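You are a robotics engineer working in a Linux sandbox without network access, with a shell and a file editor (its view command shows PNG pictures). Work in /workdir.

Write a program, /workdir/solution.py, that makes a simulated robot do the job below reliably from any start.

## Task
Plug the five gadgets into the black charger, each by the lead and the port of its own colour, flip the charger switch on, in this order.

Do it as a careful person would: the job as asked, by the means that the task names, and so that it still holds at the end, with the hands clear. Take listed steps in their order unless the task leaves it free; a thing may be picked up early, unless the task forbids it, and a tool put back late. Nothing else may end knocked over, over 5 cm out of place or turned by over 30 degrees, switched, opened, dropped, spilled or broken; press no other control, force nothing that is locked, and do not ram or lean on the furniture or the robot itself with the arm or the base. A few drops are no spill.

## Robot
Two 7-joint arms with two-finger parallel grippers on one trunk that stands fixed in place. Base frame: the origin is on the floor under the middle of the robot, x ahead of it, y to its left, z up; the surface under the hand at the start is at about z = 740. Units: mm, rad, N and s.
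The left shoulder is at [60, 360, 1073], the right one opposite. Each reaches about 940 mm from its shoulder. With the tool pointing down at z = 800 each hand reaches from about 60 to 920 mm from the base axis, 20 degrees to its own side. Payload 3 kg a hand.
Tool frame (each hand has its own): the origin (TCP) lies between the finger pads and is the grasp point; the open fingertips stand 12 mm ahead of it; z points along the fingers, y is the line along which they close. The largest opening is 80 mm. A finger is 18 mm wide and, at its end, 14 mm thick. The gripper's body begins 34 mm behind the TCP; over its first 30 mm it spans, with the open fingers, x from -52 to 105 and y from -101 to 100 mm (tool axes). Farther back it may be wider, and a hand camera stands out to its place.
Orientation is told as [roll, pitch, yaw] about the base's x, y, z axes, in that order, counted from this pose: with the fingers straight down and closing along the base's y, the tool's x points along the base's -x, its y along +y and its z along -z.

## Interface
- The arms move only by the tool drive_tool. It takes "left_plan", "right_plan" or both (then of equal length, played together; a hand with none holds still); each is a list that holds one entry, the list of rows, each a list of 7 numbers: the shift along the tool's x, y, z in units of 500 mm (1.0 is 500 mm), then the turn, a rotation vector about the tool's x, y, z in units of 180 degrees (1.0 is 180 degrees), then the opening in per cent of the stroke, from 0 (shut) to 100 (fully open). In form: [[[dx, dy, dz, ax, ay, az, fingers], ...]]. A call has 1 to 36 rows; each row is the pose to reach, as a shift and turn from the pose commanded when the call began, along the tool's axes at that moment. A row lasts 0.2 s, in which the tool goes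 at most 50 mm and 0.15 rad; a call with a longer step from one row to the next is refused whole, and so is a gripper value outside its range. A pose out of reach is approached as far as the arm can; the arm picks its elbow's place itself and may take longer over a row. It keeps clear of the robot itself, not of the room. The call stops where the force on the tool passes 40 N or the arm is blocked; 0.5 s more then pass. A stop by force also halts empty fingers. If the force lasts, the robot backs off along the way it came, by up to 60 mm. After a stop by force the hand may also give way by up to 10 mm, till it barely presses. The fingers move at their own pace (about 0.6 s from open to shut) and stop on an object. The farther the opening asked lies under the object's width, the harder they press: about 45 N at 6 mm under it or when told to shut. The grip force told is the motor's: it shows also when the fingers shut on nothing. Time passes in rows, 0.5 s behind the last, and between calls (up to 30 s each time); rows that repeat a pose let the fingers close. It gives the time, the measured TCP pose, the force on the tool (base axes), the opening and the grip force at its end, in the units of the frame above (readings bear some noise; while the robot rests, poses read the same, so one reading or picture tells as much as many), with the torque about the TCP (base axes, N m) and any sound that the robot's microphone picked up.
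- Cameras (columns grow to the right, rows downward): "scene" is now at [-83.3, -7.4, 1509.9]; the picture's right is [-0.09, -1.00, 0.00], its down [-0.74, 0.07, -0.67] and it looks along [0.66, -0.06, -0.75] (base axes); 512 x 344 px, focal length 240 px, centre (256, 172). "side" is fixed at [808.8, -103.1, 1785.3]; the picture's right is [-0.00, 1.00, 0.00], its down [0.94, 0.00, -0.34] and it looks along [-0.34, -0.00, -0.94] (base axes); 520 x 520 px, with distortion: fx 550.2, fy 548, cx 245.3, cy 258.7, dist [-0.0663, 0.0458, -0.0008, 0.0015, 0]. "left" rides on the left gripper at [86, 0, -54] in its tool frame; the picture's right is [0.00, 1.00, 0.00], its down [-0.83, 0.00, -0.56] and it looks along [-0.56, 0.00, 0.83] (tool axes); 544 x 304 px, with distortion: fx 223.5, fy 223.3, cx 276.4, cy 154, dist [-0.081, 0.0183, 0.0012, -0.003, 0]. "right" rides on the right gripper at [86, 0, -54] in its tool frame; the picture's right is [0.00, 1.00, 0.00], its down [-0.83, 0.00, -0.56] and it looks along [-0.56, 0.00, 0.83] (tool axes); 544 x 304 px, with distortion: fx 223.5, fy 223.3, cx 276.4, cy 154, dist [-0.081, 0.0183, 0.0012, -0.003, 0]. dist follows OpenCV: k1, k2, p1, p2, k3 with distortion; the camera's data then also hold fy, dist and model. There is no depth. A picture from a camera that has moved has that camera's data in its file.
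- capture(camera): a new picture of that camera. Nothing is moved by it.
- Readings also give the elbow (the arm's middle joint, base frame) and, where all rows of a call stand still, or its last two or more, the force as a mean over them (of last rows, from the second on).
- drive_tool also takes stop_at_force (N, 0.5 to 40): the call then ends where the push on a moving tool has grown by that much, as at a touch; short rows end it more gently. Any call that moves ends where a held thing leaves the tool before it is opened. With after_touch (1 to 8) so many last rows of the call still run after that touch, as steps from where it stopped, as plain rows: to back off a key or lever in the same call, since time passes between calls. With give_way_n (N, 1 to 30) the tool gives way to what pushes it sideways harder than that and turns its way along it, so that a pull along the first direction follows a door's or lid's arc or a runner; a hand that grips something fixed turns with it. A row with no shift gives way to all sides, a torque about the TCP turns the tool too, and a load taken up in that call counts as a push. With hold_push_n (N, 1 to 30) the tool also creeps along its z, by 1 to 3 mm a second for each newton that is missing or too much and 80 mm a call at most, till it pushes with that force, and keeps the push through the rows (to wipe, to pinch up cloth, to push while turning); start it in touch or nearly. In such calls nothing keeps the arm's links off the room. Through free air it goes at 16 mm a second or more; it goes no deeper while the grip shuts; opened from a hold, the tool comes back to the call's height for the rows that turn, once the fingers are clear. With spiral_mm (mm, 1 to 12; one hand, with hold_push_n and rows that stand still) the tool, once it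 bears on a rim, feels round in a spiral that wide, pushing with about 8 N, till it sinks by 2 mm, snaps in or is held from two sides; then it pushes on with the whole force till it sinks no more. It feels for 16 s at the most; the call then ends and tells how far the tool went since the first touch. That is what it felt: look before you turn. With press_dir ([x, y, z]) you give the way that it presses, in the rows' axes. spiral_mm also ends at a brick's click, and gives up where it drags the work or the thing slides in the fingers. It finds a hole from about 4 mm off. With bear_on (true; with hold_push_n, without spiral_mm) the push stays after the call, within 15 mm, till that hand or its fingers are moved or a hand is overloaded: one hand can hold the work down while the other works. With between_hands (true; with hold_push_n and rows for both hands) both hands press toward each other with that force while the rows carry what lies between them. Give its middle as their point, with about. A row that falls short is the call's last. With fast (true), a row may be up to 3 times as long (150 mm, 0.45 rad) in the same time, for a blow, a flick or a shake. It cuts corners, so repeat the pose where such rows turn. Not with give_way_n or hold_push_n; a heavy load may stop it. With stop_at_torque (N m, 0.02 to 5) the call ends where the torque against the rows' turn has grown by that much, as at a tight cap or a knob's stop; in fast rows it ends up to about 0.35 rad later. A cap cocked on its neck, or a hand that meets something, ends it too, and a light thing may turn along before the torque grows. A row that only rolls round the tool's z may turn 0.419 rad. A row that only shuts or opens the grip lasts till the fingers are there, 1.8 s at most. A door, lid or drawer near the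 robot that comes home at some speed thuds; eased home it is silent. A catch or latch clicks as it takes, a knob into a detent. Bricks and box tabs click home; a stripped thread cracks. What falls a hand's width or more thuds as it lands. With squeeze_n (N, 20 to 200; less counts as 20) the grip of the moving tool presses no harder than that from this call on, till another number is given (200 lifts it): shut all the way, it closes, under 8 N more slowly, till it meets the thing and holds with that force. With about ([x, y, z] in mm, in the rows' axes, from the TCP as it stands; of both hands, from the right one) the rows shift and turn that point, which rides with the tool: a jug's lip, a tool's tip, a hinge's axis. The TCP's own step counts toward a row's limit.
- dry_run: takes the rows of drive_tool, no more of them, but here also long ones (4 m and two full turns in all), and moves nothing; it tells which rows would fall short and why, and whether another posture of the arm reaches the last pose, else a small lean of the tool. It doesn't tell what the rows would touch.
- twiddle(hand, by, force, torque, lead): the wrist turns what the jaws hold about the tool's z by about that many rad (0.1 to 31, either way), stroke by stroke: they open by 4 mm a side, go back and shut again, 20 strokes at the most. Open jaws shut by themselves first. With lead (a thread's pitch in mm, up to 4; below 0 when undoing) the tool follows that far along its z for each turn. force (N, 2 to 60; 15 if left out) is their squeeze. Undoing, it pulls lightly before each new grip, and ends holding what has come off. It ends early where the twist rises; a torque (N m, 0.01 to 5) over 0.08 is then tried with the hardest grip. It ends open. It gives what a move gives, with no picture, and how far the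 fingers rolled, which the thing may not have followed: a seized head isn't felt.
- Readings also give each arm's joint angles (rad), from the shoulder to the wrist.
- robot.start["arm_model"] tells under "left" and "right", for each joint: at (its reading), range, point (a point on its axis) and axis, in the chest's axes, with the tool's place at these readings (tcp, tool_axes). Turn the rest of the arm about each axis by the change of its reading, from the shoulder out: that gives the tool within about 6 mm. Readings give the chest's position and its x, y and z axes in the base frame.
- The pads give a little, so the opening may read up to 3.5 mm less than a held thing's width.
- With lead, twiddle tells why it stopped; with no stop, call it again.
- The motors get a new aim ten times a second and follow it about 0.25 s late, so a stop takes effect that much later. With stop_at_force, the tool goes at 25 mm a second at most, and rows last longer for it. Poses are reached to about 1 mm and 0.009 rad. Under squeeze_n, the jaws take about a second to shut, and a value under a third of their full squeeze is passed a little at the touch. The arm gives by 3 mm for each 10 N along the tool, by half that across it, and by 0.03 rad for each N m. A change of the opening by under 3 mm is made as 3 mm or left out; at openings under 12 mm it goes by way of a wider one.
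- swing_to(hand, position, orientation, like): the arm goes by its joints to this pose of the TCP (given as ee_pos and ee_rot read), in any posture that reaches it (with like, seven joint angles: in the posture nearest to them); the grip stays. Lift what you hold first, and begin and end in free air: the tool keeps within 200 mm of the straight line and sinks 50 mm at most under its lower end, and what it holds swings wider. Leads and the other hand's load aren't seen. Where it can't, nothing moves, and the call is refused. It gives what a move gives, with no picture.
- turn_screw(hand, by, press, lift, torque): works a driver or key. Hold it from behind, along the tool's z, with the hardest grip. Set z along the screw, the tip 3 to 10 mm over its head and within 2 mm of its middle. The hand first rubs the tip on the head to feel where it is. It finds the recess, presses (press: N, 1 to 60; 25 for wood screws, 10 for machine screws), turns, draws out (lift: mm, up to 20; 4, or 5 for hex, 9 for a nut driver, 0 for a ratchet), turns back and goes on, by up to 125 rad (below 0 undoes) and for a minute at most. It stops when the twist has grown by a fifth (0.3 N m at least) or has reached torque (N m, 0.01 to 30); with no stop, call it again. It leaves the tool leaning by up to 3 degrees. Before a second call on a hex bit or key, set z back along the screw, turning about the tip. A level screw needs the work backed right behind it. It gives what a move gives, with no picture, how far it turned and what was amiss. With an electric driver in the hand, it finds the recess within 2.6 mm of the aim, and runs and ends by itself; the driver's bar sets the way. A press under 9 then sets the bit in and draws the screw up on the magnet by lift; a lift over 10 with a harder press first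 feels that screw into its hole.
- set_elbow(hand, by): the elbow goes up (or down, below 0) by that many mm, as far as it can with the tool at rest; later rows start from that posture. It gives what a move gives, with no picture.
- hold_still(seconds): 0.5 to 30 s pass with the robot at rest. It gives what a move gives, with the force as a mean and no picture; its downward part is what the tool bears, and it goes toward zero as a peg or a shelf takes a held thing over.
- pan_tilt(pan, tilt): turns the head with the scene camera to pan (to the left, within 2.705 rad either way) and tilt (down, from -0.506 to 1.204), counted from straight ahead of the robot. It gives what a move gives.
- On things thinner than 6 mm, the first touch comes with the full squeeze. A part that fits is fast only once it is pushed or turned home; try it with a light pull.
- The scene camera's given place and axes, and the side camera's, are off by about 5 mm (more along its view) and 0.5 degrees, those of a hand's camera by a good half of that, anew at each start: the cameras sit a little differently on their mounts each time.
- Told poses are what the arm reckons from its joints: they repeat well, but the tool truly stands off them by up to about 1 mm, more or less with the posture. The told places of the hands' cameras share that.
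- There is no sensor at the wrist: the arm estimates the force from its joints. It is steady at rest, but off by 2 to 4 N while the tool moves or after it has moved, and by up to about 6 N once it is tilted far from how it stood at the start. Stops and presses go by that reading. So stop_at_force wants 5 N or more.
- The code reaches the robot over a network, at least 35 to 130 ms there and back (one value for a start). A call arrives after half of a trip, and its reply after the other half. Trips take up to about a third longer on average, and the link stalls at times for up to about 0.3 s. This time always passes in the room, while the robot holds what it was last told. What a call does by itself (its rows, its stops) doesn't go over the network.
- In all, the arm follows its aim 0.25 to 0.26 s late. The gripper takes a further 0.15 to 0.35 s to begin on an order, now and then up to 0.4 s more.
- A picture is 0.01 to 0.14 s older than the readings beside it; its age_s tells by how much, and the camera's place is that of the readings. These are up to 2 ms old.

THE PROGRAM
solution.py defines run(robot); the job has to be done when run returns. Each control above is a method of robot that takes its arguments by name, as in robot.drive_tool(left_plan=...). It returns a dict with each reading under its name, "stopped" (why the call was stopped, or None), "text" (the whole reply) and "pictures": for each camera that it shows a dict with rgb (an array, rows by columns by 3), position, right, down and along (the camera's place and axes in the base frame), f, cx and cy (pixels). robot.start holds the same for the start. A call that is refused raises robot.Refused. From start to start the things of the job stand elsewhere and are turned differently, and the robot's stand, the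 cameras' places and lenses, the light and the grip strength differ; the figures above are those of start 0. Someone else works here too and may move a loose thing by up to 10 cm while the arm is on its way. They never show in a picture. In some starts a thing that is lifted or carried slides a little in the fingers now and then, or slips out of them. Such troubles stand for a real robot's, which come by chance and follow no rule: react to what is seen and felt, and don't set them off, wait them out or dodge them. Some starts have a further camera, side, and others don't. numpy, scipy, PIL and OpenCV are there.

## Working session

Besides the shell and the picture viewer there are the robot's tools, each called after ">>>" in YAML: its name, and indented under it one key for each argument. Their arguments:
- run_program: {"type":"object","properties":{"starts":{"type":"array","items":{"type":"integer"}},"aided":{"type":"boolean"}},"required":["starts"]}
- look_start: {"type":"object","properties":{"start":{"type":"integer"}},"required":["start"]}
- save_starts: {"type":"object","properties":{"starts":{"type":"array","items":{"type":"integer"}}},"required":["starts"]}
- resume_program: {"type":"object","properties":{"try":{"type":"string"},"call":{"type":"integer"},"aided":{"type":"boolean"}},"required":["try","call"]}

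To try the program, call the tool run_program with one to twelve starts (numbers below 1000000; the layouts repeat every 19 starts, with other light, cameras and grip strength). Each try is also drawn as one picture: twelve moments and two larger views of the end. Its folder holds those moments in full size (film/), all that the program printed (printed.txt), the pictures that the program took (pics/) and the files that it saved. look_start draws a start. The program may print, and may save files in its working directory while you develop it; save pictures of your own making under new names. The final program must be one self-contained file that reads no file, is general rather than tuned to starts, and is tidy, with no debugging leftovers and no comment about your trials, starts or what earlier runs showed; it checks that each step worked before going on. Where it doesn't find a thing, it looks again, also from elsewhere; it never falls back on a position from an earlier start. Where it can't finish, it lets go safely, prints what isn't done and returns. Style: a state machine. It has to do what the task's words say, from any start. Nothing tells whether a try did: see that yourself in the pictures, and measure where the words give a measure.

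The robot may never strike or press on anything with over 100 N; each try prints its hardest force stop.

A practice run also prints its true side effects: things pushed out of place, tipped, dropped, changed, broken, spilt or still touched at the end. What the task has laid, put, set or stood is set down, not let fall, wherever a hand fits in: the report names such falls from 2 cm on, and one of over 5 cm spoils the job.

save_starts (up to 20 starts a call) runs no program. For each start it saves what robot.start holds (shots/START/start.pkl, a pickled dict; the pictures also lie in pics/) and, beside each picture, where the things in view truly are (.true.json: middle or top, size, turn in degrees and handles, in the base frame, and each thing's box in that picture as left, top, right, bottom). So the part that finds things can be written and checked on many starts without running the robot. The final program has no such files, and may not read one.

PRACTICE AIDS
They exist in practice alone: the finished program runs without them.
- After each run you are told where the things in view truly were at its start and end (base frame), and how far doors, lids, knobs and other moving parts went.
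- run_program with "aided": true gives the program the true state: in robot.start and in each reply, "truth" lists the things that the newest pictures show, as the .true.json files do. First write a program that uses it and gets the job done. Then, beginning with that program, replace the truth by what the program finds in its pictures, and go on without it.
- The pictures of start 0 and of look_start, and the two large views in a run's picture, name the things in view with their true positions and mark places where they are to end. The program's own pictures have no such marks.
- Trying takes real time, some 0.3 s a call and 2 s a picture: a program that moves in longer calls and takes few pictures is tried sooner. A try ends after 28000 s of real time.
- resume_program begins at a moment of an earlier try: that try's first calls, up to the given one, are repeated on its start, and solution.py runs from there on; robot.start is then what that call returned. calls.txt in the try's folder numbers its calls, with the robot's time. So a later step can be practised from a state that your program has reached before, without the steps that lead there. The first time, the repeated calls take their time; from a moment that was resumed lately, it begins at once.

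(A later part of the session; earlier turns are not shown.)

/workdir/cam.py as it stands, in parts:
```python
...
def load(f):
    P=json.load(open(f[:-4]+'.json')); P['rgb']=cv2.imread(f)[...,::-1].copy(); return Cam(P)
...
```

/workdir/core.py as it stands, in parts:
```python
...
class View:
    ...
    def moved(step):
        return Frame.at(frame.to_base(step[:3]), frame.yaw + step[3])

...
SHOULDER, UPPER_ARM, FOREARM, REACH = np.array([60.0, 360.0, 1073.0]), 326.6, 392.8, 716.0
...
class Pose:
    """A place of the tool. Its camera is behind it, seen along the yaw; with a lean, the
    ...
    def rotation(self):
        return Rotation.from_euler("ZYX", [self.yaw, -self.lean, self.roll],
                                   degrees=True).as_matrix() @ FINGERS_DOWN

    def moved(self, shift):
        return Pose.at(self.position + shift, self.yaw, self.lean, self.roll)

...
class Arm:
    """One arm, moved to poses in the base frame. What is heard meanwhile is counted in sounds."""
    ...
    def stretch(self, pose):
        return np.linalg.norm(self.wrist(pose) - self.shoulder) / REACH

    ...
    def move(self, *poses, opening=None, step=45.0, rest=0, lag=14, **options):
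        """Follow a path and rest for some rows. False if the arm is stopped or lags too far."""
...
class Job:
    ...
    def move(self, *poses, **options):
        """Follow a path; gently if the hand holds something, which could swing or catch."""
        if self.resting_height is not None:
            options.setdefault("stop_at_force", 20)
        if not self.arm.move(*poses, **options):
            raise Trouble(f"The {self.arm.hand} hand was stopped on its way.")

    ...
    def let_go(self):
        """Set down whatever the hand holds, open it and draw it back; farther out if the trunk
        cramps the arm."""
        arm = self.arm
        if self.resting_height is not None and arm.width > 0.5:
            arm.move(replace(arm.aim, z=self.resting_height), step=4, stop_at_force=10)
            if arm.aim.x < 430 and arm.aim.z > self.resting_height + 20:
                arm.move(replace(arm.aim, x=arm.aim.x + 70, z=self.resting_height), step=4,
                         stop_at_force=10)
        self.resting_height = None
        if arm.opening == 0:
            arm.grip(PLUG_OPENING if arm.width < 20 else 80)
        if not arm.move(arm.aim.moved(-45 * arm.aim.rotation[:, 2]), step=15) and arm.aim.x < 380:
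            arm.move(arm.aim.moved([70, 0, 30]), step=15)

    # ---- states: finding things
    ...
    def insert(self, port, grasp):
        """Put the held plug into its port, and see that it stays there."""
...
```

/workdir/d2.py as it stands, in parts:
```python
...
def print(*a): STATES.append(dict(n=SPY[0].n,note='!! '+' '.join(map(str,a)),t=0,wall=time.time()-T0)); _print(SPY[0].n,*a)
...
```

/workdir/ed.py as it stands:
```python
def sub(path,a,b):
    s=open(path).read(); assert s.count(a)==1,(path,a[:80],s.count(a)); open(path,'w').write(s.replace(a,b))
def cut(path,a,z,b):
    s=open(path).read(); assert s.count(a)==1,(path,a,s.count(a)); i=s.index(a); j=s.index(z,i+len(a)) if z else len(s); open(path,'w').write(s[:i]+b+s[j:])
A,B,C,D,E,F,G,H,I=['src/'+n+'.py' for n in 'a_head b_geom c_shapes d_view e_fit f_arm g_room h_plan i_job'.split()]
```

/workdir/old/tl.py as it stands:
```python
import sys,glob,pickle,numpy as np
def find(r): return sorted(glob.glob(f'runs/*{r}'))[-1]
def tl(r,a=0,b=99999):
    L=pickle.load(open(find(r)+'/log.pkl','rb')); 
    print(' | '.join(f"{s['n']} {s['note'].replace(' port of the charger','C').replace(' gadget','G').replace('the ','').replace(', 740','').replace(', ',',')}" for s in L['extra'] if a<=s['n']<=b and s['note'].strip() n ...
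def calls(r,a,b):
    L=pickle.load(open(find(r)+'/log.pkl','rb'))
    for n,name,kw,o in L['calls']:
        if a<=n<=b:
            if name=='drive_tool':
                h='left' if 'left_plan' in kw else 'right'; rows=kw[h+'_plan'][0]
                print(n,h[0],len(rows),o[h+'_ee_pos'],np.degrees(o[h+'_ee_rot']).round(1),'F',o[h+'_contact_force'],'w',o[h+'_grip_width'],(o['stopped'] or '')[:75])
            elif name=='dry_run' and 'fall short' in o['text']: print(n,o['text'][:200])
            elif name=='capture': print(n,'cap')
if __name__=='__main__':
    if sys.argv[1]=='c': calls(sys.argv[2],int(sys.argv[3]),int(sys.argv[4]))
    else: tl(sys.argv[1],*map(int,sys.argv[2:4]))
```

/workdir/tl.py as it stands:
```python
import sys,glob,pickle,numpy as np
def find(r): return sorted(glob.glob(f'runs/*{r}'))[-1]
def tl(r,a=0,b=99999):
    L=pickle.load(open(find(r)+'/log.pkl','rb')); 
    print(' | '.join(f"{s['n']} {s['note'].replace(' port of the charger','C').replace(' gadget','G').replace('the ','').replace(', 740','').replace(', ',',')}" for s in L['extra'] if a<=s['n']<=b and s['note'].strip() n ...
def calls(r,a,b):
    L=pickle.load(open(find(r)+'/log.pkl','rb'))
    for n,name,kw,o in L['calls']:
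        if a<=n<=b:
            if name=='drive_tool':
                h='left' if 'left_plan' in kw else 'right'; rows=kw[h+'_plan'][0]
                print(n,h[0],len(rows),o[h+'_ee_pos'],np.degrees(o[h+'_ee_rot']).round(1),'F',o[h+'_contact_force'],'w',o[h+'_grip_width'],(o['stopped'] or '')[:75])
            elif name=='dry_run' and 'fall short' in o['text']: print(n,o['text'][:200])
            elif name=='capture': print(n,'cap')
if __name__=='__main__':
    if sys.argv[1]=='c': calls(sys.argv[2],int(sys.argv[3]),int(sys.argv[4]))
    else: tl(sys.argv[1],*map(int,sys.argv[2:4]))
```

```bash
cd /workdir; python3 - <<'E'
import pickle,glob,numpy as np,re
from collections import Counter
L=pickle.load(open('runs/033_start1087/log.pkl','rb'))
print(' | '.join(f"{s['n']} {s['note'][:40]}" for s in L['extra'] if 1300<=s['n']<=1900))
C=Counter()
for n,name,kw,o in L['calls']:
    if 1211<=n<=1700 and name=='dry_run':
        C[re.sub(r'[\d.]+','#',o['text'])[:170]]+=1
    if 1218<=n<=1620 and name!='dry_run':
        if name=='capture': print(n,'cap'); continue
        h='right'
        print(n,name[:6],o.get(h+'_ee_pos'),np.degrees(o[h+'_ee_rot']).round(0) if h+'_ee_rot' in o else '',o.get(h+'_joint angles'), (o.get('stopped') or '')[:50], 'OOR' if 'out of reach' in o.get('text','') else '')
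for k,v in C.most_common(5): print(v,k)
E
```

```text
1364 !! The right hand has no free path. | 1364 recover  | 1366 survey  | 1652 arrange  | 1652 choose  | 1652 sort  | 1658 choose  | 1666 pick the pink gadget [497, 48, 740, 23]  | 1677 insert the pink gadget [24, 0, 0, -5, 1, | 1702 choose  | 1711 pick the pink port of the charger [516,  | 1723 insert the pink port of the charger [24, | 1748 choose  | 1757 pick the blue gadget [456, -83, 740, 53] | 1769 insert the blue gadget [24, 0, 0, -5, 1, | 1791 choose  | 1797 !! The pink gadget isn't where it was. | 1797 recover  | 1798 survey  | 1827 arrange  | 1827 choose  | 1833 pick the blue port of the charger [523,  | 1845 lay the blue port of the charger [524, - | 1851 pick the blue port of the charger [533,  | 1862 insert the blue port of the charger [24, | 1885 choose  | 1893 fetch green 2
1218 drive_ [463.2, -361.1, 766.7] [ 0.  0. 15.] [-0.227, 0.347, 0.148, 2.66, -0.335, 0.147, -0.021]  
1219 drive_ [463.6, -360.9, 752.3] [ 0.  0. 15.] [-0.188, 0.398, 0.105, 2.642, -0.36, 0.11, 0.0] stopped in row 13 (right hand): the force on the t 
1220 drive_ [463.7, -360.9, 752.4] [ 0. -0. 15.] [-0.188, 0.398, 0.105, 2.642, -0.358, 0.11, 0.0]  
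1221 drive_ [463.7, -360.9, 752.4] [ 0. -0. 15.] [-0.188, 0.398, 0.106, 2.642, -0.358, 0.11, 0.0]  
1222 drive_ [424.2, -128.1, 1079.5] [0. 0. 8.] [-0.087, -0.435, 0.602, 2.417, 0.271, 1.107, 0.208]  
1223 drive_ [390.3, -215.7, 865.7] [  0.   0. -42.] [-0.305, -0.138, 0.777, 2.847, 0.255, 0.403, 0.962]  
1224 drive_ [317.9, -295.6, 767.1] [  0.   0. -42.] [0.188, 0.257, -0.258, 2.909, -1.351, -0.07, 2.018]  
1225 drive_ [317.8, -295.6, 767.0] [  0.   0. -42.] [0.188, 0.257, -0.257, 2.909, -1.349, -0.07, 2.016]  
1226 drive_ [318.2, -295.8, 791.9] [  0.   0. -42.] [-0.358, 0.091, 0.339, 3.033, -0.864, 0.037, 1.573]  OOR
1227 drive_ [319.2, -295.7, 793.0] [  0.   0. -42.] [-0.374, 0.084, 0.363, 3.039, -0.827, 0.037, 1.543]  OOR
1228 cap
1253 set_el [319.2, -295.7, 793.0] [  0.   0. -42.] [-0.374, 0.084, 0.361, 3.039, -0.829, 0.037, 1.545]  OOR
1278 set_el [319.3, -295.7, 793.0] [  0.   0. -42.] [-0.374, 0.084, 0.361, 3.039, -0.829, 0.037, 1.545]  OOR
1315 set_el [319.3, -295.7, 793.0] [  0.   0. -42.] [-0.374, 0.084, 0.361, 3.039, -0.829, 0.037, 1.545]  OOR
1340 set_el [319.3, -295.7, 793.0] [  0.   0. -42.] [-0.374, 0.084, 0.361, 3.039, -0.829, 0.037, 1.545]  OOR
1365 drive_ [319.3, -295.8, 793.0] [  0.   0. -42.] [-0.374, 0.084, 0.361, 3.039, -0.829, 0.037, 1.545]  OOR
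1366 drive_ [319.2, -295.7, 793.0] [  0.   0. -42.] [-0.374, 0.084, 0.361, 3.039, -0.829, 0.037, 1.545]  OOR
1415 set_el [319.3, -295.7, 793.0] [  0.   0. -42.] [-0.374, 0.084, 0.361, 3.039, -0.829, 0.037, 1.545]  OOR
1464 set_el [319.2, -295.7, 793.0] [  0.   0. -42.] [-0.374, 0.084, 0.361, 3.039, -0.829, 0.037, 1.545]  OOR
1525 set_el [319.3, -295.7, 793.0] [  0.   0. -42.] [-0.374, 0.084, 0.361, 3.039, -0.829, 0.037, 1.545]  OOR
1574 set_el [319.3, -295.7, 793.0] [  0.   0. -42.] [-0.374, 0.084, 0.361, 3.039, -0.829, 0.037, 1.545]  OOR
150 right hand would fall short: row #, #, #, # (row #: joint # at its end (# is at the shoulder); short by # mm and # rad; another posture of the arm reaches the last pose)
123 right hand would fall short: row #, #, # (row #: joint # at its end (# is at the shoulder); short by # mm and # rad; another posture of the arm reaches the last pose)
70 right hand would fall short: row #, #, # (row #: joint # at its end (# is at the shoulder); short by # mm and # rad; no clear posture reaches the last pose from here; it 
30 right hand would fall short: row #, #, #, # (row #: joint # at its end (# is at the shoulder); short by # mm and # rad; no clear posture reaches the last pose from here; 
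24 every row is in reach
```

```bash
cd /workdir; python3 - <<'E'
from ed import *
sub(I,'''        """Set down whatever the hand holds, open it and draw it back; farther out if the trunk
        cramps the arm."""''','''        """Set down whatever the hand holds, open it and draw it back; forward as well where the arm
        would otherwise fold up."""''')
sub(I,'''        if not arm.move(arm.aim.moved(-45 * arm.aim.rotation[:, 2]), step=15) and arm.aim.x < 380:
            arm.move(arm.aim.moved([70, 0, 30]), step=15)
''','''        away = arm.aim.moved(-45 * arm.aim.rotation[:, 2])
        arm.move(away.moved([50, 0, 0]) if arm.stretch(away) < 0.29 else away, step=15)
''')
E
cat mk.sh build.sh; ./mk.sh ""; python3 - <<'E'
import sys; sys.path.insert(0,'/workdir')
from core import *
class R: pass
a=Arm.__new__(Arm)
for side,p in ((1,Pose(313.3,447.2,792.7,95)),(-1,Pose(319.3,-295.7,793,-42)),(-1,Pose(317.8,-295.6,767,-42)),(-1,Pose(317.8,-295.6,812,-42)),(-1,Pose(367.8,-295.6,812,-42)),(-1,Pose(367.8,-295.6,870,-42)),(1,Pose(340,360,812,0)),(1,Pose(340,360,870,0)),(1,Pose(350,360,812,0)),(1,Pose(350,360,870,0))):
    a.side=side; a.shoulder=SHOULDER*[1,side,1]; print(p, round(a.stretch(p),3))
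print([ (n, n%19) for n in range(1099,1140)])
E
```

```text
#!/bin/bash
# mk.sh [stop condition]: dev build with logging
cd /workdir; ./build.sh
python - "$1" <<'P'
import sys
s=open('d2.py').read().replace('#HOOK',open('hook.py').read()).replace('#STOP',sys.argv[1] or 'False')
open('solution.py','w').write(open('core.py').read()+s)
P
python -c "import ast;ast.parse(open('solution.py').read())"
#!/bin/bash
# build.sh [dev]: concatenate the parts
cd /workdir; cat src/[a-y]_*.py > core.py
if [ "$1" = final ]; then cp core.py solution.py; elif [ -n "$1" ]; then cat core.py $1 > solution.py; fi
Pose(x=313.3, y=447.2, z=792.7, yaw=95, lean=0.0, roll=0.0) 0.271
Pose(x=319.3, y=-295.7, z=793, yaw=-42, lean=0.0, roll=0.0) 0.27
Pose(x=317.8, y=-295.6, z=767, yaw=-42, lean=0.0, roll=0.0) 0.284
Pose(x=317.8, y=-295.6, z=812, yaw=-42, lean=0.0, roll=0.0) 0.259
Pose(x=367.8, y=-295.6, z=812, yaw=-42, lean=0.0, roll=0.0) 0.325
Pose(x=367.8, y=-295.6, z=870, yaw=-42, lean=0.0, roll=0.0) 0.316
Pose(x=340, y=360, z=812, yaw=0, lean=0.0, roll=0.0) 0.279
Pose(x=340, y=360, z=870, yaw=0, lean=0.0, roll=0.0) 0.268
Pose(x=350, y=360, z=812, yaw=0, lean=0.0, roll=0.0) 0.292
Pose(x=350, y=360, z=870, yaw=0, lean=0.0, roll=0.0) 0.282
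[(1099, 16), (1100, 17), (1101, 18), (1102, 0), (1103, 1), (1104, 2), (1105, 3), (1106, 4), (1107, 5), (1108, 6), (1109, 7), (1110, 8), (1111, 9), (1112, 10), (1113, 11), (1114, 12), (1115, 13), (1116, 14), (1117, 15), (1118, 16), (1119, 17), (1120, 18), (1121, 0), (1122, 1), (1123, 2), (1124, 3), (1125, 4), (1126, 5), (1127, 6), (1128, 7), (1129, 8), (1130, 9), (1131, 10), (1132, 11), (1133, 12), (1134, 13), (1135, 14), (1136, 15), (1137, 16), (1138, 17), (1139, 18)]
```

```bash
cd /workdir; cp -r src src_v27; python3 tl.py 033_start1092 28 200 1500; python3 tl.py c 033_start1092 98 160 | grep -v "fall short" | cut -c1-170; python3 tl.py 033_start1080 28 200 1500
```

```text
30 push blue left | 46 push green right | 61 push yellow right | 74 push green right | 86 push red right | 99 carry pink left | 113 !! The pinkG met something on its way. | 118 push pink left | 130 !! The pinkG didn't slide. | 130 push pink left | 141 !! The pinkG didn't slide. | 141 carry pink left | 156 push pink left | 169 identify  | 172 sort  | 178 shelve yellow 2 | 197 sort  wall 3797
98 r 9 [634.5, -506.7, 889.8] [0.  0.1 0. ] F [-1.6, 1.7, -1.0] w 79.7 
99 cap
101 r 8 [589.7, -500.2, 1079.6] [0.1 0.1 0. ] F [0.6, 1.0, -0.6] w 79.7 
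104 l 14 [592.7, 59.2, 889.5] [ 0.  -0.1 -1.4] F [0.7, -0.4, -0.2] w 79.7 
105 cap
107 l 6 [714.6, 57.0, 933.8] [ 0.1  0.  -0.4] F [0.1, 0.6, -1.8] w 79.7 
108 l 9 [714.8, 56.6, 889.3] [ 0.1  0.  -0.4] F [1.5, 0.1, 0.5] w 79.7 
109 l 6 [715.0, 57.0, 889.1] [ 0.   0.  -0.3] F [2.0, 0.9, 0.2] w 42.8 
110 l 2 [715.6, 57.4, 906.5] [ 0.  -0.2 -0.4] F [2.3, 2.1, 0.9] w 34.2 
111 l 6 [729.4, 57.3, 913.9] [-0.2 -0.4 -0.4] F [-0.4, 0.4, 5.1] w 29.0 stopped in row 3 (left hand): the force on the tool changed by as much as w
112 l 4 [716.8, 57.2, 911.7] [-0.4 -0.3 -0.1] F [0.6, 1.7, 15.4] w 28.7 
113 l 6 [716.9, 56.8, 915.7] [-0.3 -0.2 -0.1] F [2.7, 0.8, 4.8] w 25.3 stopped in row 3 (left hand): the force on the tool changed by as much as w
114 l 6 [717.3, 57.0, 915.5] [-0.3 -0.1 -0.1] F [-0.3, -0.6, -1.0] w 79.9 
115 l 3 [715.7, 58.2, 955.7] [-0.1  0.4 -0.1] F [1.5, 1.0, -2.3] w 79.9 
117 l 7 [591.8, 58.6, 886.5] [ 0.3  0.2 -0.1] F [1.7, -1.6, -1.2] w 79.9 
118 cap
120 l 4 [590.9, 55.8, 890.0] [-0.2  0.4  0.8] F [1.7, -1.1, 0.1] w 79.9 
121 cap
124 l 10 [629.5, 56.3, 817.3] [  0.2 -40.    0.6] F [4.6, 1.5, 0.2] w 35.6 
125 l 3 [649.2, 56.3, 777.7] [  0.2 -40.    0.7] F [3.0, 1.5, 2.1] w 35.6 
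126 l 16 [671.0, 57.3, 778.3] [ -0.2 -39.6  -0.1] F [-1.9, 0.2, 1.8] w 35.6 stopped in row 10 (left hand): the force on the tool changed by as much as 
127 l 5 [637.6, 58.1, 817.7] [  0.  -39.9   0.5] F [3.1, 0.8, 0.9] w 35.6 
129 l 8 [601.5, 57.5, 889.0] [ 0.3 -0.3  0.7] F [2.3, -0.4, -1.4] w 79.7 
130 cap
132 l 4 [594.8, 56.8, 889.7] [ 0.4 -0.3  0.8] F [2.8, -0.6, 0.5] w 79.7 
133 cap
135 l 10 [632.8, 57.4, 817.3] [ -0.1 -40.1   1.3] F [3.9, 0.7, -0.3] w 35.8 
136 l 3 [651.9, 56.6, 778.7] [  0.1 -40.1   0.7] F [4.1, 0.3, -0.5] w 35.8 
137 l 15 [670.9, 57.2, 778.5] [ -0.4 -39.9   0.3] F [-2.0, 0.4, 1.4] w 35.8 stopped in row 8 (left hand): the force on the tool changed by as much as w
138 l 5 [637.6, 58.8, 817.7] [  0.1 -40.2   0.5] F [4.0, -0.3, 0.1] w 35.8 
140 l 9 [602.0, 57.5, 889.1] [ 0.4 -0.4  0.9] F [1.9, 0.2, -1.4] w 79.9 
141 cap
143 l 4 [594.4, 56.0, 889.6] [0.1 0.1 0.9] F [1.8, 1.2, -0.9] w 79.9 
144 cap
146 l 6 [715.8, 58.6, 933.8] [-0.2  0.   0.9] F [1.5, -0.5, 0.0] w 79.9 
147 l 9 [715.8, 58.2, 889.2] [-0.2  0.   0.9] F [0.8, 0.4, -0.3] w 79.9 
148 l 6 [716.1, 58.4, 889.2] [0.  0.  0.9] F [1.2, -0.1, 0.1] w 37.7 
149 l 2 [716.4, 58.1, 905.1] [0.  0.  0.9] F [-0.2, -0.8, -5.7] w 37.7 
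150 l 6 [752.0, 66.0, 905.0] [ 0.   0.3 -0.2] F [1.2, 0.9, -4.4] w 37.7 
151 l 6 [752.1, 65.8, 889.2] [-0.1  0.2 -0.2] F [0.2, -1.9, 0.5] w 37.7 
152 l 6 [752.2, 66.0, 889.2] [-0.1  0.2 -0.2] F [1.1, -0.7, 0.4] w 79.9 
153 l 3 [752.2, 65.8, 931.9] [-0.1  0.2 -0.2] F [1.3, 0.1, -1.3] w 79.9 
155 l 6 [628.5, 66.1, 890.4] [-0.1  0.2 -0.2] F [0.9, 0.3, -0.6] w 79.9 
156 cap
158 l 4 [628.4, 61.3, 890.0] [-0.1  0.2  2.3] F [1.5, 1.4, -0.2] w 79.9 
159 cap
30 push blue left | 46 push pink left | 63 push yellow right | 79 push yellow right | 91 push yellow right | 106 !! The yellowG didn't slide. | 106 push red right | 121 push green right | 136 push red right | 151 push yellow right | 166 !! The yellowG didn't slide. | 166 carry yellow right | 184 push green right | 198 push red right wall 3774
```

```bash
cd /workdir; cat vw.py top.py | head -60; ls runs/033_start1092 runs/033_start1092/film
```

```text
# vw.py run n-list|a-b [cols] [scale] : logged views, upright
from dev import *
from tl import find
import sys
def sel(spec):
    r=[tuple(map(int,p.split('-'))) for p in spec.split(',')]
    return lambda i,x: any(p[0]<=x['n']<=p[-1] for p in r)
def state_room(L,n):
    s=[s for s in L['extra'] if s['n']<=n and 'gadgets' in s][-1]; R=Room()
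    R.charger=s['charger'] and Frame(*s['charger']); R.gadgets={c:Frame(*f) for c,f in s['gadgets'].items()}; R.plugged={Port(*p) for p in s['plugged']}; R.sockets=s.get('sockets') or dict(pink=76,yellow=38,blue=0,red=-38,green=-76)
    return R
def lab(v,im=None):
    im=(bgr(v) if im is None else im)[::-1,::-1].copy(); cv2.putText(im,f'{v.n} {v.note[:44]}',(3,im.shape[0]-8),0,0.5,(0,255,255),1); return im
if __name__=='__main__':
    L=loadlog(find(sys.argv[1]),only=sel(sys.argv[2]))
    mont([lab(v) for v in L['V']],'v/a.png',int(sys.argv[3]) if len(sys.argv)>3 else 3,float(sys.argv[4]) if len(sys.argv)>4 else 0.8); print(len(L['V']))
# top.py run ranges [cols]: rectified top views of the overview looks, with what was done next
from vw import *
def ortho(views,C,s=2.4,u=(-380,60),v=(-520,660),z=4):
    pts=C.to_base(grid(np.arange(u[1],u[0],-s),np.arange(v[1],v[0],-s),[z])[:,:,0]); im=np.zeros(pts.shape); best=np.full(pts.shape[:2],1e9)
    for w in views:
        d=np.linalg.norm((pts-w.origin)[...,:2],axis=2)+1e4*(w.sample(w.clear,pts)<0.9); m=d<best; best[m]=d[m]; im[m]=w.sample(w.rgb,pts)[m]
    im=im*170/np.median(im)
    return im.clip(0,255).astype(np.uint8)[...,::-1].copy()
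def short(n):
    w=n.split(); return w[0][:2]+'.'+w[1] if w[0] in('shelve','fetch') else w[0][:3]+'.'+w[2][0]+('C' if 'charger' in n else 'G')+(w[-1][0].upper() if w[0]=='pick' else '') if w[0] in('pick','lay','insert','tow') else '!' if w[0]=='!!' else w[0][:4]
if __name__=='__main__':
    f=sel(sys.argv[2]); L=loadlog(find(sys.argv[1]),only=lambda i,x:f(i,x) and x['note'].startswith(('choose','sort'))); ims=[]
    S=L['extra']; st=[s['n'] for s in S if s['note'].startswith(('choose','sort'))]; G={}
    for v in L['V']: G.setdefault(max(n for n in st if n<v.n),[]).append(v)
    for n,vs in G.items():
        im=ortho(vs,state_room(L,n).charger); nx=min([k for k in st if k>n]+[1e9])
        cv2.putText(im,str(n)+' '+' '.join(short(s['note']) for s in S if n<s['n']<=nx and not s['note'].startswith(('choose','sort'))),(3,im.shape[0]-6),0,0.45,(0,0,255),1); ims.append(im)
    mont(ims,'v/a.png',int(sys.argv[3]) if len(sys.argv)>3 else 4,1.0); print(len(ims))
runs/033_start1092:
calls.txt
film
film.png
log.pkl
pics
printed.txt
solution.py

runs/033_start1092/film:
00_0s.png
01_51s.png
02_88s.png
03_141s.png
04_224s.png
05_381s.png
06_542s.png
07_769s.png
08_953s.png
09_1192s.png
10_1400s.png
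11_1737s.png
```

```bash
cd /workdir; timeout 200 python3 vw.py 033_start1092 99-141 3 0.9; python3 - <<'E'
import pickle
L=pickle.load(open('runs/033_start1092/log.pkl','rb'))
for s in L['extra']:
    if 30<=s['n']<=170 and 'gadgets' in s and not s['note'].startswith('arr'): print(s['n'],s['note'][:20],[round(x) for x in s['charger']],{c[0]:[round(x) for x in f] for c,f in s['gadgets'].items() if c in('pink','blue')})
E
```

```text
7
30 push blue left [712, -100, 740, 0] {'p': [678, 57, 740, -1], 'b': [668, 174, 740, 4]}
46 push green right [712, -100, 740, 0] {'p': [678, 57, 740, -1], 'b': [710, 179, 740, 1]}
61 push yellow right [712, -100, 740, 0] {'p': [678, 57, 740, -1], 'b': [710, 179, 740, 1]}
74 push green right [712, -100, 740, 0] {'p': [678, 57, 740, -1], 'b': [710, 179, 740, 1]}
86 push red right [712, -100, 740, 0] {'p': [678, 57, 740, -1], 'b': [710, 179, 740, 1]}
99 carry pink left [712, -100, 740, 0] {'p': [678, 57, 740, -1], 'b': [710, 179, 740, 1]}
118 push pink left [712, -100, 740, 0] {'p': [676, 57, 740, 1], 'b': [710, 179, 740, 1]}
130 push pink left [712, -100, 740, 0] {'p': [679, 57, 740, 0], 'b': [710, 179, 740, 1]}
141 carry pink left [712, -100, 740, 0] {'p': [679, 57, 740, 1], 'b': [710, 179, 740, 1]}
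156 push pink left [712, -100, 740, 0] {'p': [713, 65, 740, 2], 'b': [710, 179, 740, 1]}
169 identify  [712, -100, 740, 0] {'p': [721, 65, 740, 2], 'b': [710, 179, 740, 1]}
```

View /workdir/v/a.png

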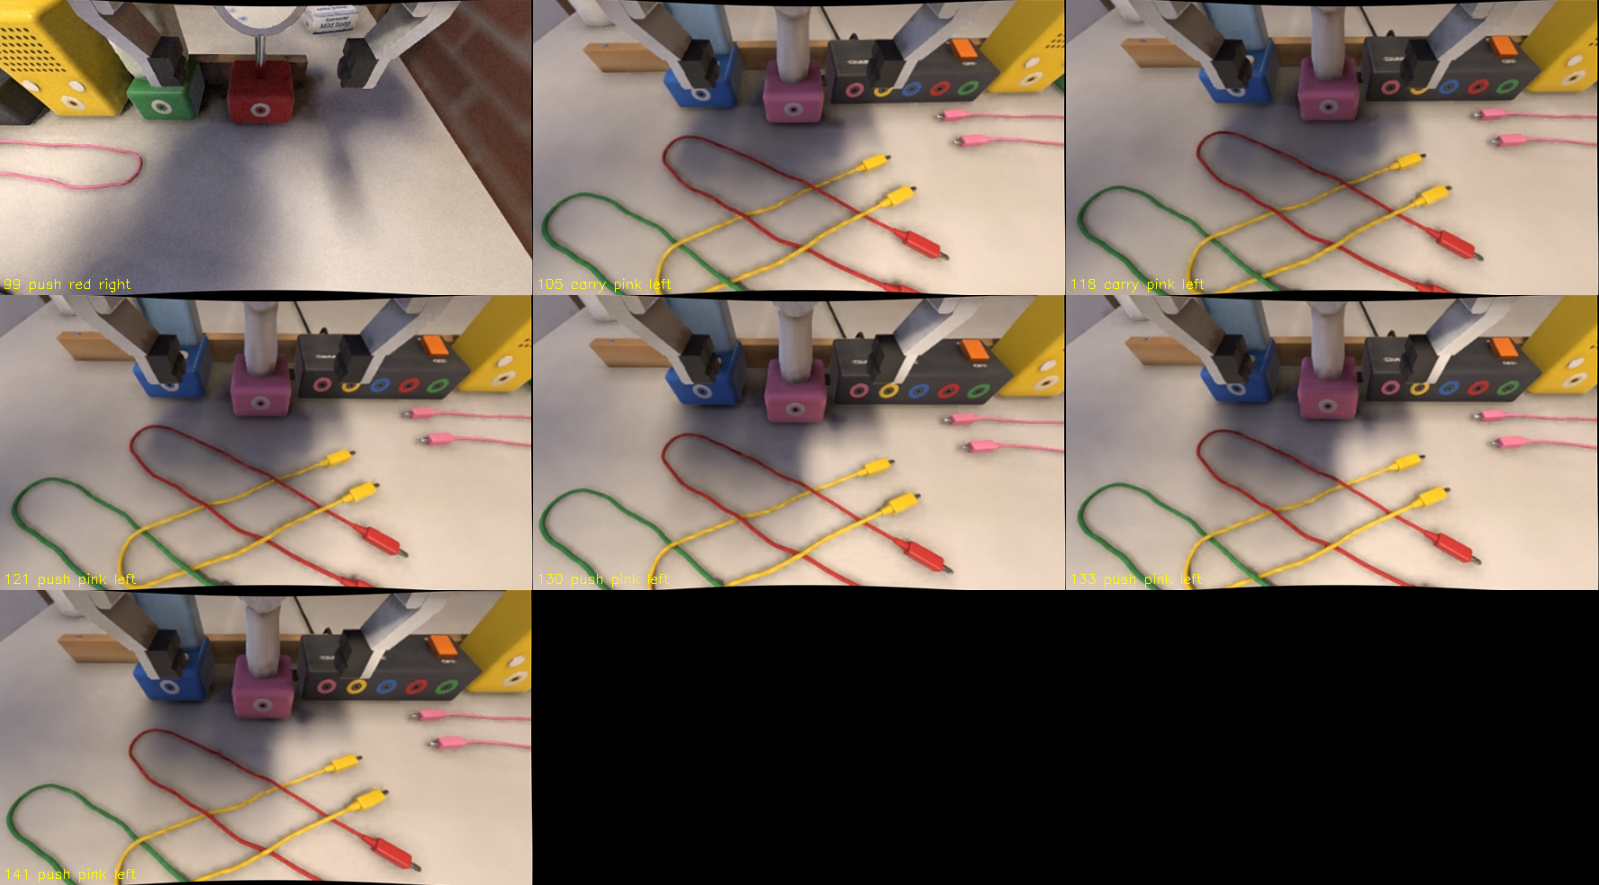

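```bash
cd /workdir; cat src/b_geom.py src/d_view.py
```

```text
# --------------------------------------------------------------------------- geometry

def heading(yaw):
    return np.array([np.cos(np.radians(yaw)), np.sin(np.radians(yaw)), 0.0])


def wrap(angle):
    return (angle + 180.0) % 360.0 - 180.0


def ramp(x, zero, one):
    return np.clip((x - zero) / (one - zero), 0.0, 1.0)


def box(u0, u1, v0, v1, z0, z1):
    return np.array(list(itertools.product((u0, u1), (v0, v1), (z0, z1))), float)


def rounded(u0, u1, v0, v1, z0, z1, radius):
    """Points on the corners of a box with rounded edges."""
    core = box(u0 + radius, u1 - radius, v0 + radius, v1 - radius, z0 + radius, z1 - radius)
    ways = box(0, 1, 0, 1, 0, 1)[1:]
    ways /= np.linalg.norm(ways, axis=1, keepdims=True)
    return (core[:, None] + radius * box(-1, 1, -1, 1, -1, 1)[:, None] * ways).reshape(-1, 3)


@dataclass(frozen=True)
class Frame:
    """An upright frame on the table."""
    x: float
    y: float
    z: float
    yaw: float

    @classmethod
    def at(cls, point, yaw):
        return cls(*map(float, point), float(yaw))

    @cached_property
    def origin(self):
        return np.array([self.x, self.y, self.z])

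    @cached_property
    def axes(self):
        return np.column_stack([heading(self.yaw), heading(self.yaw + 90), UP])

    def to_base(self, points):
        return np.asarray(points, float) @ self.axes.T + self.origin

    def to_local(self, points):
        return (np.asarray(points, float) - self.origin) @ self.axes

    def shifted(self, du=0.0, dv=0.0, turn=0.0):
        return Frame.at(self.to_base([du, dv, 0.0]), self.yaw + turn)

    def distance(self, other):
        return float(np.hypot(self.x - other.x, self.y - other.y))



def grid(*axes):
    """Every combination of the values along the axes, as points."""
    return np.stack(np.meshgrid(*axes, indexing="ij"), axis=-1).astype(float)


def surface(limits, spacing=12.0):
    """Points all over the faces of a box."""
    limits = np.reshape(limits, (3, 2))
    points = grid(*[np.linspace(low, high, int((high - low) / spacing) + 2)
                    for low, high in limits]).reshape(-1, 3)
    return points[(points[:, :, None] == limits).any(axis=(1, 2))]

# --------------------------------------------------------------------------- pictures

# Hue window and the saturations at which a pixel counts as none and as all of the colour.
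PAINT = {
    "red": (-9, 8, 0.20, 0.55),
    "pink": (-62, -8, 0.09, 0.32),
    "yellow": (39, 85, 0.22, 0.60),
    "green": (98, 168, 0.14, 0.42),
    "blue": (208, 233, 0.26, 0.46),
    "orange": (17, 30, 0.50, 0.68),
    "reddish": (-62, 10, 0.13, 0.38),
}
# The paint by which a plug is outlined. Light and shade make parts of red and pink plugs look alike.
PLUG_PAINT = {colour: "reddish" if colour in ("red", "pink") else colour for colour in COLOURS}
# Hue window of the tint that a cord gives to the table, and its strength from close by.
TINTS = {"pink": (-55, -11, 0.32), "red": (-11, 22, 0.77), "yellow": (32, 70, 0.88),
         "green": (72, 170, 0.44), "blue": (185, 262, 0.68)}


def true_hue(hue, excess):
    """A hue from -90 to 270. Red in bluish shade takes on the hue of pink; it is told from pink by
    an excess of saturation."""
    hue = (hue + 90) % 360 - 90
    return np.where(hue < 0, np.minimum(hue + 150 * excess.clip(0), 0), hue)


def told_place(picture):
    axes = np.column_stack([picture["right"], picture["down"], picture["along"]])
    return np.array(picture["position"], float), Rotation.from_matrix(axes).as_matrix()


class Camera:
    """Lens, colour cast and mounting of a hand camera, from a picture taken at rest."""
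    MARGIN = np.array([24, 12])

    def __init__(self, picture, tool):
        origin, axes = told_place(picture)
        self.tool = (tool.position - origin) @ axes, axes.T @ tool.rotation
        lens = np.array([[picture["f"], 0, picture["cx"]],
                         [0, picture.get("fy", picture["f"]), picture["cy"]], [0, 0, 1]], float)
        ideal = lens.copy()
        ideal[:2, 2] += self.MARGIN
        size = np.array(picture["rgb"].shape[1::-1])
        self.focal, self.centre = np.diag(ideal)[:2], ideal[:2, 2]
        self.maps = cv2.initUndistortRectifyMap(
            lens, np.array(picture.get("dist", np.zeros(5)), float), None, ideal,
            tuple(map(int, size + 2 * self.MARGIN)), cv2.CV_32FC1)
        self.inside = np.all([(m > 1) & (m < n - 2) for m, n in zip(self.maps, size)], axis=0)
        self.mount = np.zeros(6)
        pixels = picture["rgb"].reshape(-1, 3).astype(np.float32)
        top = pixels.max(axis=1)
        grey = pixels[(pixels.min(axis=1) > 0.7 * top) & (top > 60) & (top < 245)]
        self.cast = (np.median(grey / grey.mean(axis=1, keepdims=True), axis=0)
                     if len(grey) > 500 else np.ones(3, np.float32))


class View:
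    """An undistorted, white-balanced picture, and where it was taken from."""

    def __init__(self, camera, picture, opening):
        self.camera, self.opening = camera, opening
        self.rgb = cv2.remap(picture["rgb"].astype(np.float32), *camera.maps,
                             cv2.INTER_CUBIC).clip(0, 255) / camera.cast
        self.told = origin, axes = told_place(picture)
        self.tool = origin + axes @ camera.tool[0], axes @ camera.tool[1]
        self.remount(camera.mount)

    def remount(self, mount):
        origin, axes = self.told
        self.origin = origin + axes @ mount[:3]
        self.axes = axes @ Rotation.from_rotvec(mount[3:], degrees=True).as_matrix()

    def from_tool(self, points):
        return np.asarray(points, float) @ self.tool[1].T + self.tool[0]

    def depth(self, points):
        return (np.asarray(points) - self.origin) @ self.axes[:, 2]

    def project(self, points):
        local = (np.asarray(points) - self.origin) @ self.axes
        return (local[..., :2] / np.maximum(local[..., 2:], 3.0) * self.camera.focal
                + self.camera.centre)

    def hit(self, pixels, point, normal=UP):
        """Where the rays through the pixels meet a plane."""
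        flat = (np.asarray(pixels, float) - self.camera.centre) / self.camera.focal
        rays = flat @ self.axes[:, :2].T + self.axes[:, 2]
        return self.origin + rays * (((point - self.origin) @ normal) / (rays @ normal))[..., None]

    def sample(self, image, points):
        """Values of a map of this view at points in space; zero outside the picture."""
        points = np.asarray(points)
        pixels = self.project(points).astype(np.float32)
        pixels[self.depth(points) < 5] = -9
        values = cv2.remap(image.astype(np.float32, copy=False),
                           pixels.reshape(-1, pixels.shape[-2], 2), None, cv2.INTER_LINEAR)
        return values.reshape(points.shape[:-1] + image.shape[2:])

    def outline(self, corners):
        return cv2.convexHull(self.project(corners).astype(np.float32))[:, 0]

    def cover(self, solids, grow=0):
        """Mask of the pixels that convex solids cover."""
        mask = np.zeros(self.rgb.shape[:2], np.uint8)
        for corners in solids:
            if self.depth(corners).max() > 5:
                cv2.fillConvexPoly(mask, self.outline(corners).clip(-9e3, 9e3).round()
                                   .astype(np.int32), 1)
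        return cv2.dilate(mask, np.ones((2 * grow + 1,) * 2, np.uint8)) > 0

    @cached_property
    def clear(self):
        """Mask of the pixels that show the room rather than the hand's own fingers."""
        fingers = [self.from_tool(corners) for corners in finger_solids(self.opening)]
        return self.camera.inside & ~self.cover(fingers, grow=1)

    @cached_property
    def paint(self):
        """For each colour, how much of each pixel it fills. Pink in warm light takes on the hue
        of red, but is pale throughout."""
        hue, saturation, value = cv2.split(
            cv2.cvtColor(cv2.GaussianBlur(self.rgb, (0, 0), 0.6), cv2.COLOR_RGB2HSV))
        hue, lit = true_hue(hue, saturation - 0.46), ramp(value, 18, 32)
        pale, shares = ramp(cv2.dilate(saturation, np.ones((5, 5))), 0.58, 0.50), {}
        for name, (low, high, none, full) in PAINT.items():
            high += 13 * pale if name == "pink" else 0
            shares[name] = (ramp(hue, low - 2, low + 2) * ramp(hue, high + 2, high - 2)
                            * ramp(saturation, none, full) * lit).astype(np.float32)
        return shares

    @cached_property
    def any_paint(self):
        return np.max([self.paint[colour] for colour in COLOURS], axis=0)

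    def cords(self, points, shown):
        """For each colour, which points of a grid on the table its lead covers. Cords are too
        thin to show their full colour, so they are told by how they tint their surroundings."""
        rgb = self.rgb.clip(0, 255 / self.camera.cast.max())  # glare is white
        light = np.log(self.sample(cv2.GaussianBlur(rgb, (0, 0), 0.6), points) + 8)
        mask = np.repeat(shown[..., None], 3, axis=2).astype(np.float32)
        tint = (light - light.mean(axis=2, keepdims=True)) * mask
        tint += (1 - mask) * cv2.blur(tint, (41, 41)) / (cv2.blur(mask, (41, 41)) + 1e-4)
        tint -= cv2.medianBlur((128 + 250 * tint).clip(0, 255).astype(np.uint8), 35) / 250 - 0.51
        tint = (tint * mask) @ np.array([[0.816, 0], [-0.408, 0.707], [-0.408, -0.707]])
        strength = np.linalg.norm(tint, axis=2)
        across, along = np.moveaxis(cv2.GaussianBlur(tint * strength[..., None], (0, 0), 1), 2, 0)
        hue = true_hue(np.degrees(np.arctan2(along, across)), strength - 0.42)
        sharpness, layers = 145 / self.depth(points).clip(145), {}
        for colour, (low, high, full) in TINTS.items():
            own = (strength * (hue > low) * (hue <= high)).astype(np.float32)
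            peak, least = cv2.dilate(own, np.ones((7, 7))), np.maximum(0.07, full * sharpness / 3)
            layers[colour] = ramp(own / (peak + 1e-3), 0.45, 0.7) * ramp(own / least, 0.72, 1.28)
        return layers

    def snag(self, colour):
        """The way out from under a cord that hangs over a finger, or None if none does."""
        solids = [self.from_tool(corners) for corners in finger_solids(self.opening)]
        cord, inner = self.paint[PLUG_PAINT[colour]] > 0.6, np.ones((7, 7))
        counts = [np.sum(cord & (cv2.erode(self.cover(finger).astype(np.uint8), inner) > 0))
                  for finger in (solids[:2], solids[2:])]
        return self.tool[1][:, 1] * np.sign(counts[1] - counts[0]) if max(counts) > 200 else None

    def foreign(self, name):
        """Mask of the pixels on or next to a lead or gadget of another paint."""
        others = np.max([self.paint[other] for other in set(PLUG_PAINT.values()) - {name}], axis=0)
        solid = cv2.morphologyEx((others > 0.6).astype(np.uint8), cv2.MORPH_OPEN, np.ones((2, 2)))
        return (cv2.dilate(solid, np.ones((3, 3))) > 0) & (self.paint[name] < 0.7)


def strongest_rise(profiles, steps):
    """Place and steepness of the strongest rise in each row of profiles."""
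    slope = np.gradient(cv2.GaussianBlur(profiles, (9, 1), 1.2), axis=1)
    rows, peak = np.arange(len(slope)), slope[:, 1:-1].argmax(axis=1) + 1
    before, top, after = (slope[rows, peak + k] for k in (-1, 0, 1))
    shift = np.clip(0.5 * (after - before) / np.maximum(2 * top - before - after, 1e-6), -1, 1)
    return steps[peak] + shift * (steps[1] - steps[0]), top


def profiles(image, pixels, normals, steps):
    """Values of a picture along lines through the pixels."""
    at = (pixels[:, None] + normals[:, None] * steps[:, None]).astype(np.float32)
    return cv2.remap(image.astype(np.float32, copy=False), at, None, cv2.INTER_LINEAR)


def pad_edges(view):
    """Points on the edges of the dark finger pads, and the edges' normals in the picture."""
    half, (front, rear, depth, wide) = view.opening / 2, PAD
    points, along, outward = [], [], []
    for side, share in itertools.product((-1, 1), np.linspace(0.25, 0.8, 6)):
        y = side * (half + share * depth)
        points += [(wide, y, front), (-wide, y, rear),
                   (wide, side * (half + depth), rear + share * (front - rear))]
        along += [(0, 1, 0), (0, 1, 0), (0, 0, 1)]
        outward += [(0, 0, 1), (0, 0, -1), (0, side, 0)]
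    pixels, along, outward = (view.project(view.from_tool(np.add(points, step)))
                              for step in (0, along, outward))
    normals = (along - pixels)[:, ::-1] * [1, -1]
    normals /= np.linalg.norm(normals, axis=1, keepdims=True)
    normals *= np.sign(np.sum(normals * (outward - pixels), axis=1))[:, None]
    return view.from_tool(points), normals


def calibrate(views):
    """Find how a hand camera truly sits from where it sees its own pads. True if it fits."""
    shifts = np.array(list(itertools.product(range(-10, 11), range(-10, 11), range(-14, 15, 2))))
    contrast, edges = 0, []
    for view in views:
        view.remount(np.zeros(6))
        points, normals = pad_edges(view)
        grey = np.sqrt(view.rgb.mean(axis=2))
        pixels = view.project(points - (shifts @ view.axes.T)[:, None]).astype(np.float32)
        outside, inside = (cv2.remap(grey, (pixels + step * normals).astype(np.float32), None,
                                     cv2.INTER_LINEAR) for step in (2, -2))
        contrast = contrast + (outside - inside).clip(-3, 3).sum(axis=1)
        edges.append((view, points, normals, grey))
    found, steps = [], np.arange(-5, 5.1, 0.5)
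    for view, points, normals, grey in edges:
        pixels = view.project(points - view.axes @ shifts[np.argmax(contrast)])
        offset, steepness = strongest_rise(profiles(grey, pixels, normals, steps), steps)
        found.append((view, points, pixels + normals * offset[:, None], normals, steepness > 0.15))

    def misfit(guess):
        errors = []
        for view, points, pixels, normals, good in found:
            view.remount(guess[:6])
            errors.append((np.sum((pixels - view.project(points)) * normals, axis=1)
                           - guess[6])[good])
        return np.concatenate(errors)

    spread = np.array([3, 3, 4, 0.06, 0.06, 0.15, 0.5])
    fit = least_squares(lambda guess: np.r_[misfit(guess), 0.5 * guess / spread], np.zeros(7),
                        loss="soft_l1", f_scale=0.5)
    good = np.sum(np.abs(misfit(fit.x)) < 0.8) > 0.7 * len(points) * len(views)
    if good:
        views[0].camera.mount = fit.x[:6]
    for view in views:
        view.remount(view.camera.mount)
    return good


def fit_ring(view, centre, yaw, signal, search=8.0):
    """Centre of the port ring near a point of an upright face, or None if none shows there.

    The signal is a map of the view in which the ring is brighter than the face.
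    """
    normal, side = heading(yaw), heading(yaw + 90)
    sight = centre - view.origin
    if sight @ normal < 0.3 * np.linalg.norm(sight) or view.depth(centre) < 20:
        return None
    inner, outer = RING
    reach = np.arange(-search - 16, search + 16.1, 0.5)
    plane = centre + reach[None, :, None] * side + reach[:, None, None] * UP
    radius = np.hypot(*np.meshgrid(*[np.arange(-16, 16.1, 0.5)] * 2))
    pattern = ramp(radius, inner - 1, inner + 1) * ramp(radius, outer + 1, outer - 1)
    match = cv2.matchTemplate(view.sample(signal, plane), pattern.astype(np.float32),
                              cv2.TM_CCOEFF_NORMED)
    _, likeness, _, (column, row) = cv2.minMaxLoc(match)
    if likeness < 0.45:
        return None
    centre = plane[row + 32, column + 32]
    angles = np.linspace(0, 2 * np.pi, 40, endpoint=False)
    spokes = np.column_stack([np.cos(angles), np.sin(angles)])
    steps = np.arange(-2.5, 2.6, 0.25)
    for _ in range(2):
        rows, offsets, strengths = [], [], []
        for edge, sense in ((inner, 1), (outer, -1)):
            line = centre + (spokes @ [side, UP])[:, None] * (edge + steps)[:, None]
            offset, strength = strongest_rise(sense * view.sample(signal, line), steps)
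            rows.append(np.column_stack([spokes, np.tile([sense > 0, sense < 0], (40, 1))]))
            offsets.append(offset)
            strengths.append(strength / max(np.percentile(strength, 70), 1e-6)
                             * (view.sample(view.clear, line).min(axis=1) > 0.5))
        rows, offsets = np.vstack(rows), np.concatenate(offsets)
        strong = np.concatenate(strengths) > 0.4
        weight = strong * 1.0
        for _ in range(5):
            shift = np.linalg.lstsq(rows * weight[:, None], offsets * weight, rcond=None)[0]
            error = rows @ shift - offsets
            weight = strong / np.hypot(1, error / 0.3) ** 2
        centre = centre + shift[:2] @ [side, UP]
    on_circle = np.mean(strong & (np.abs(error) < 0.7))
    return centre if on_circle > 0.5 and abs(shift[3]) < 1.5 else None
```

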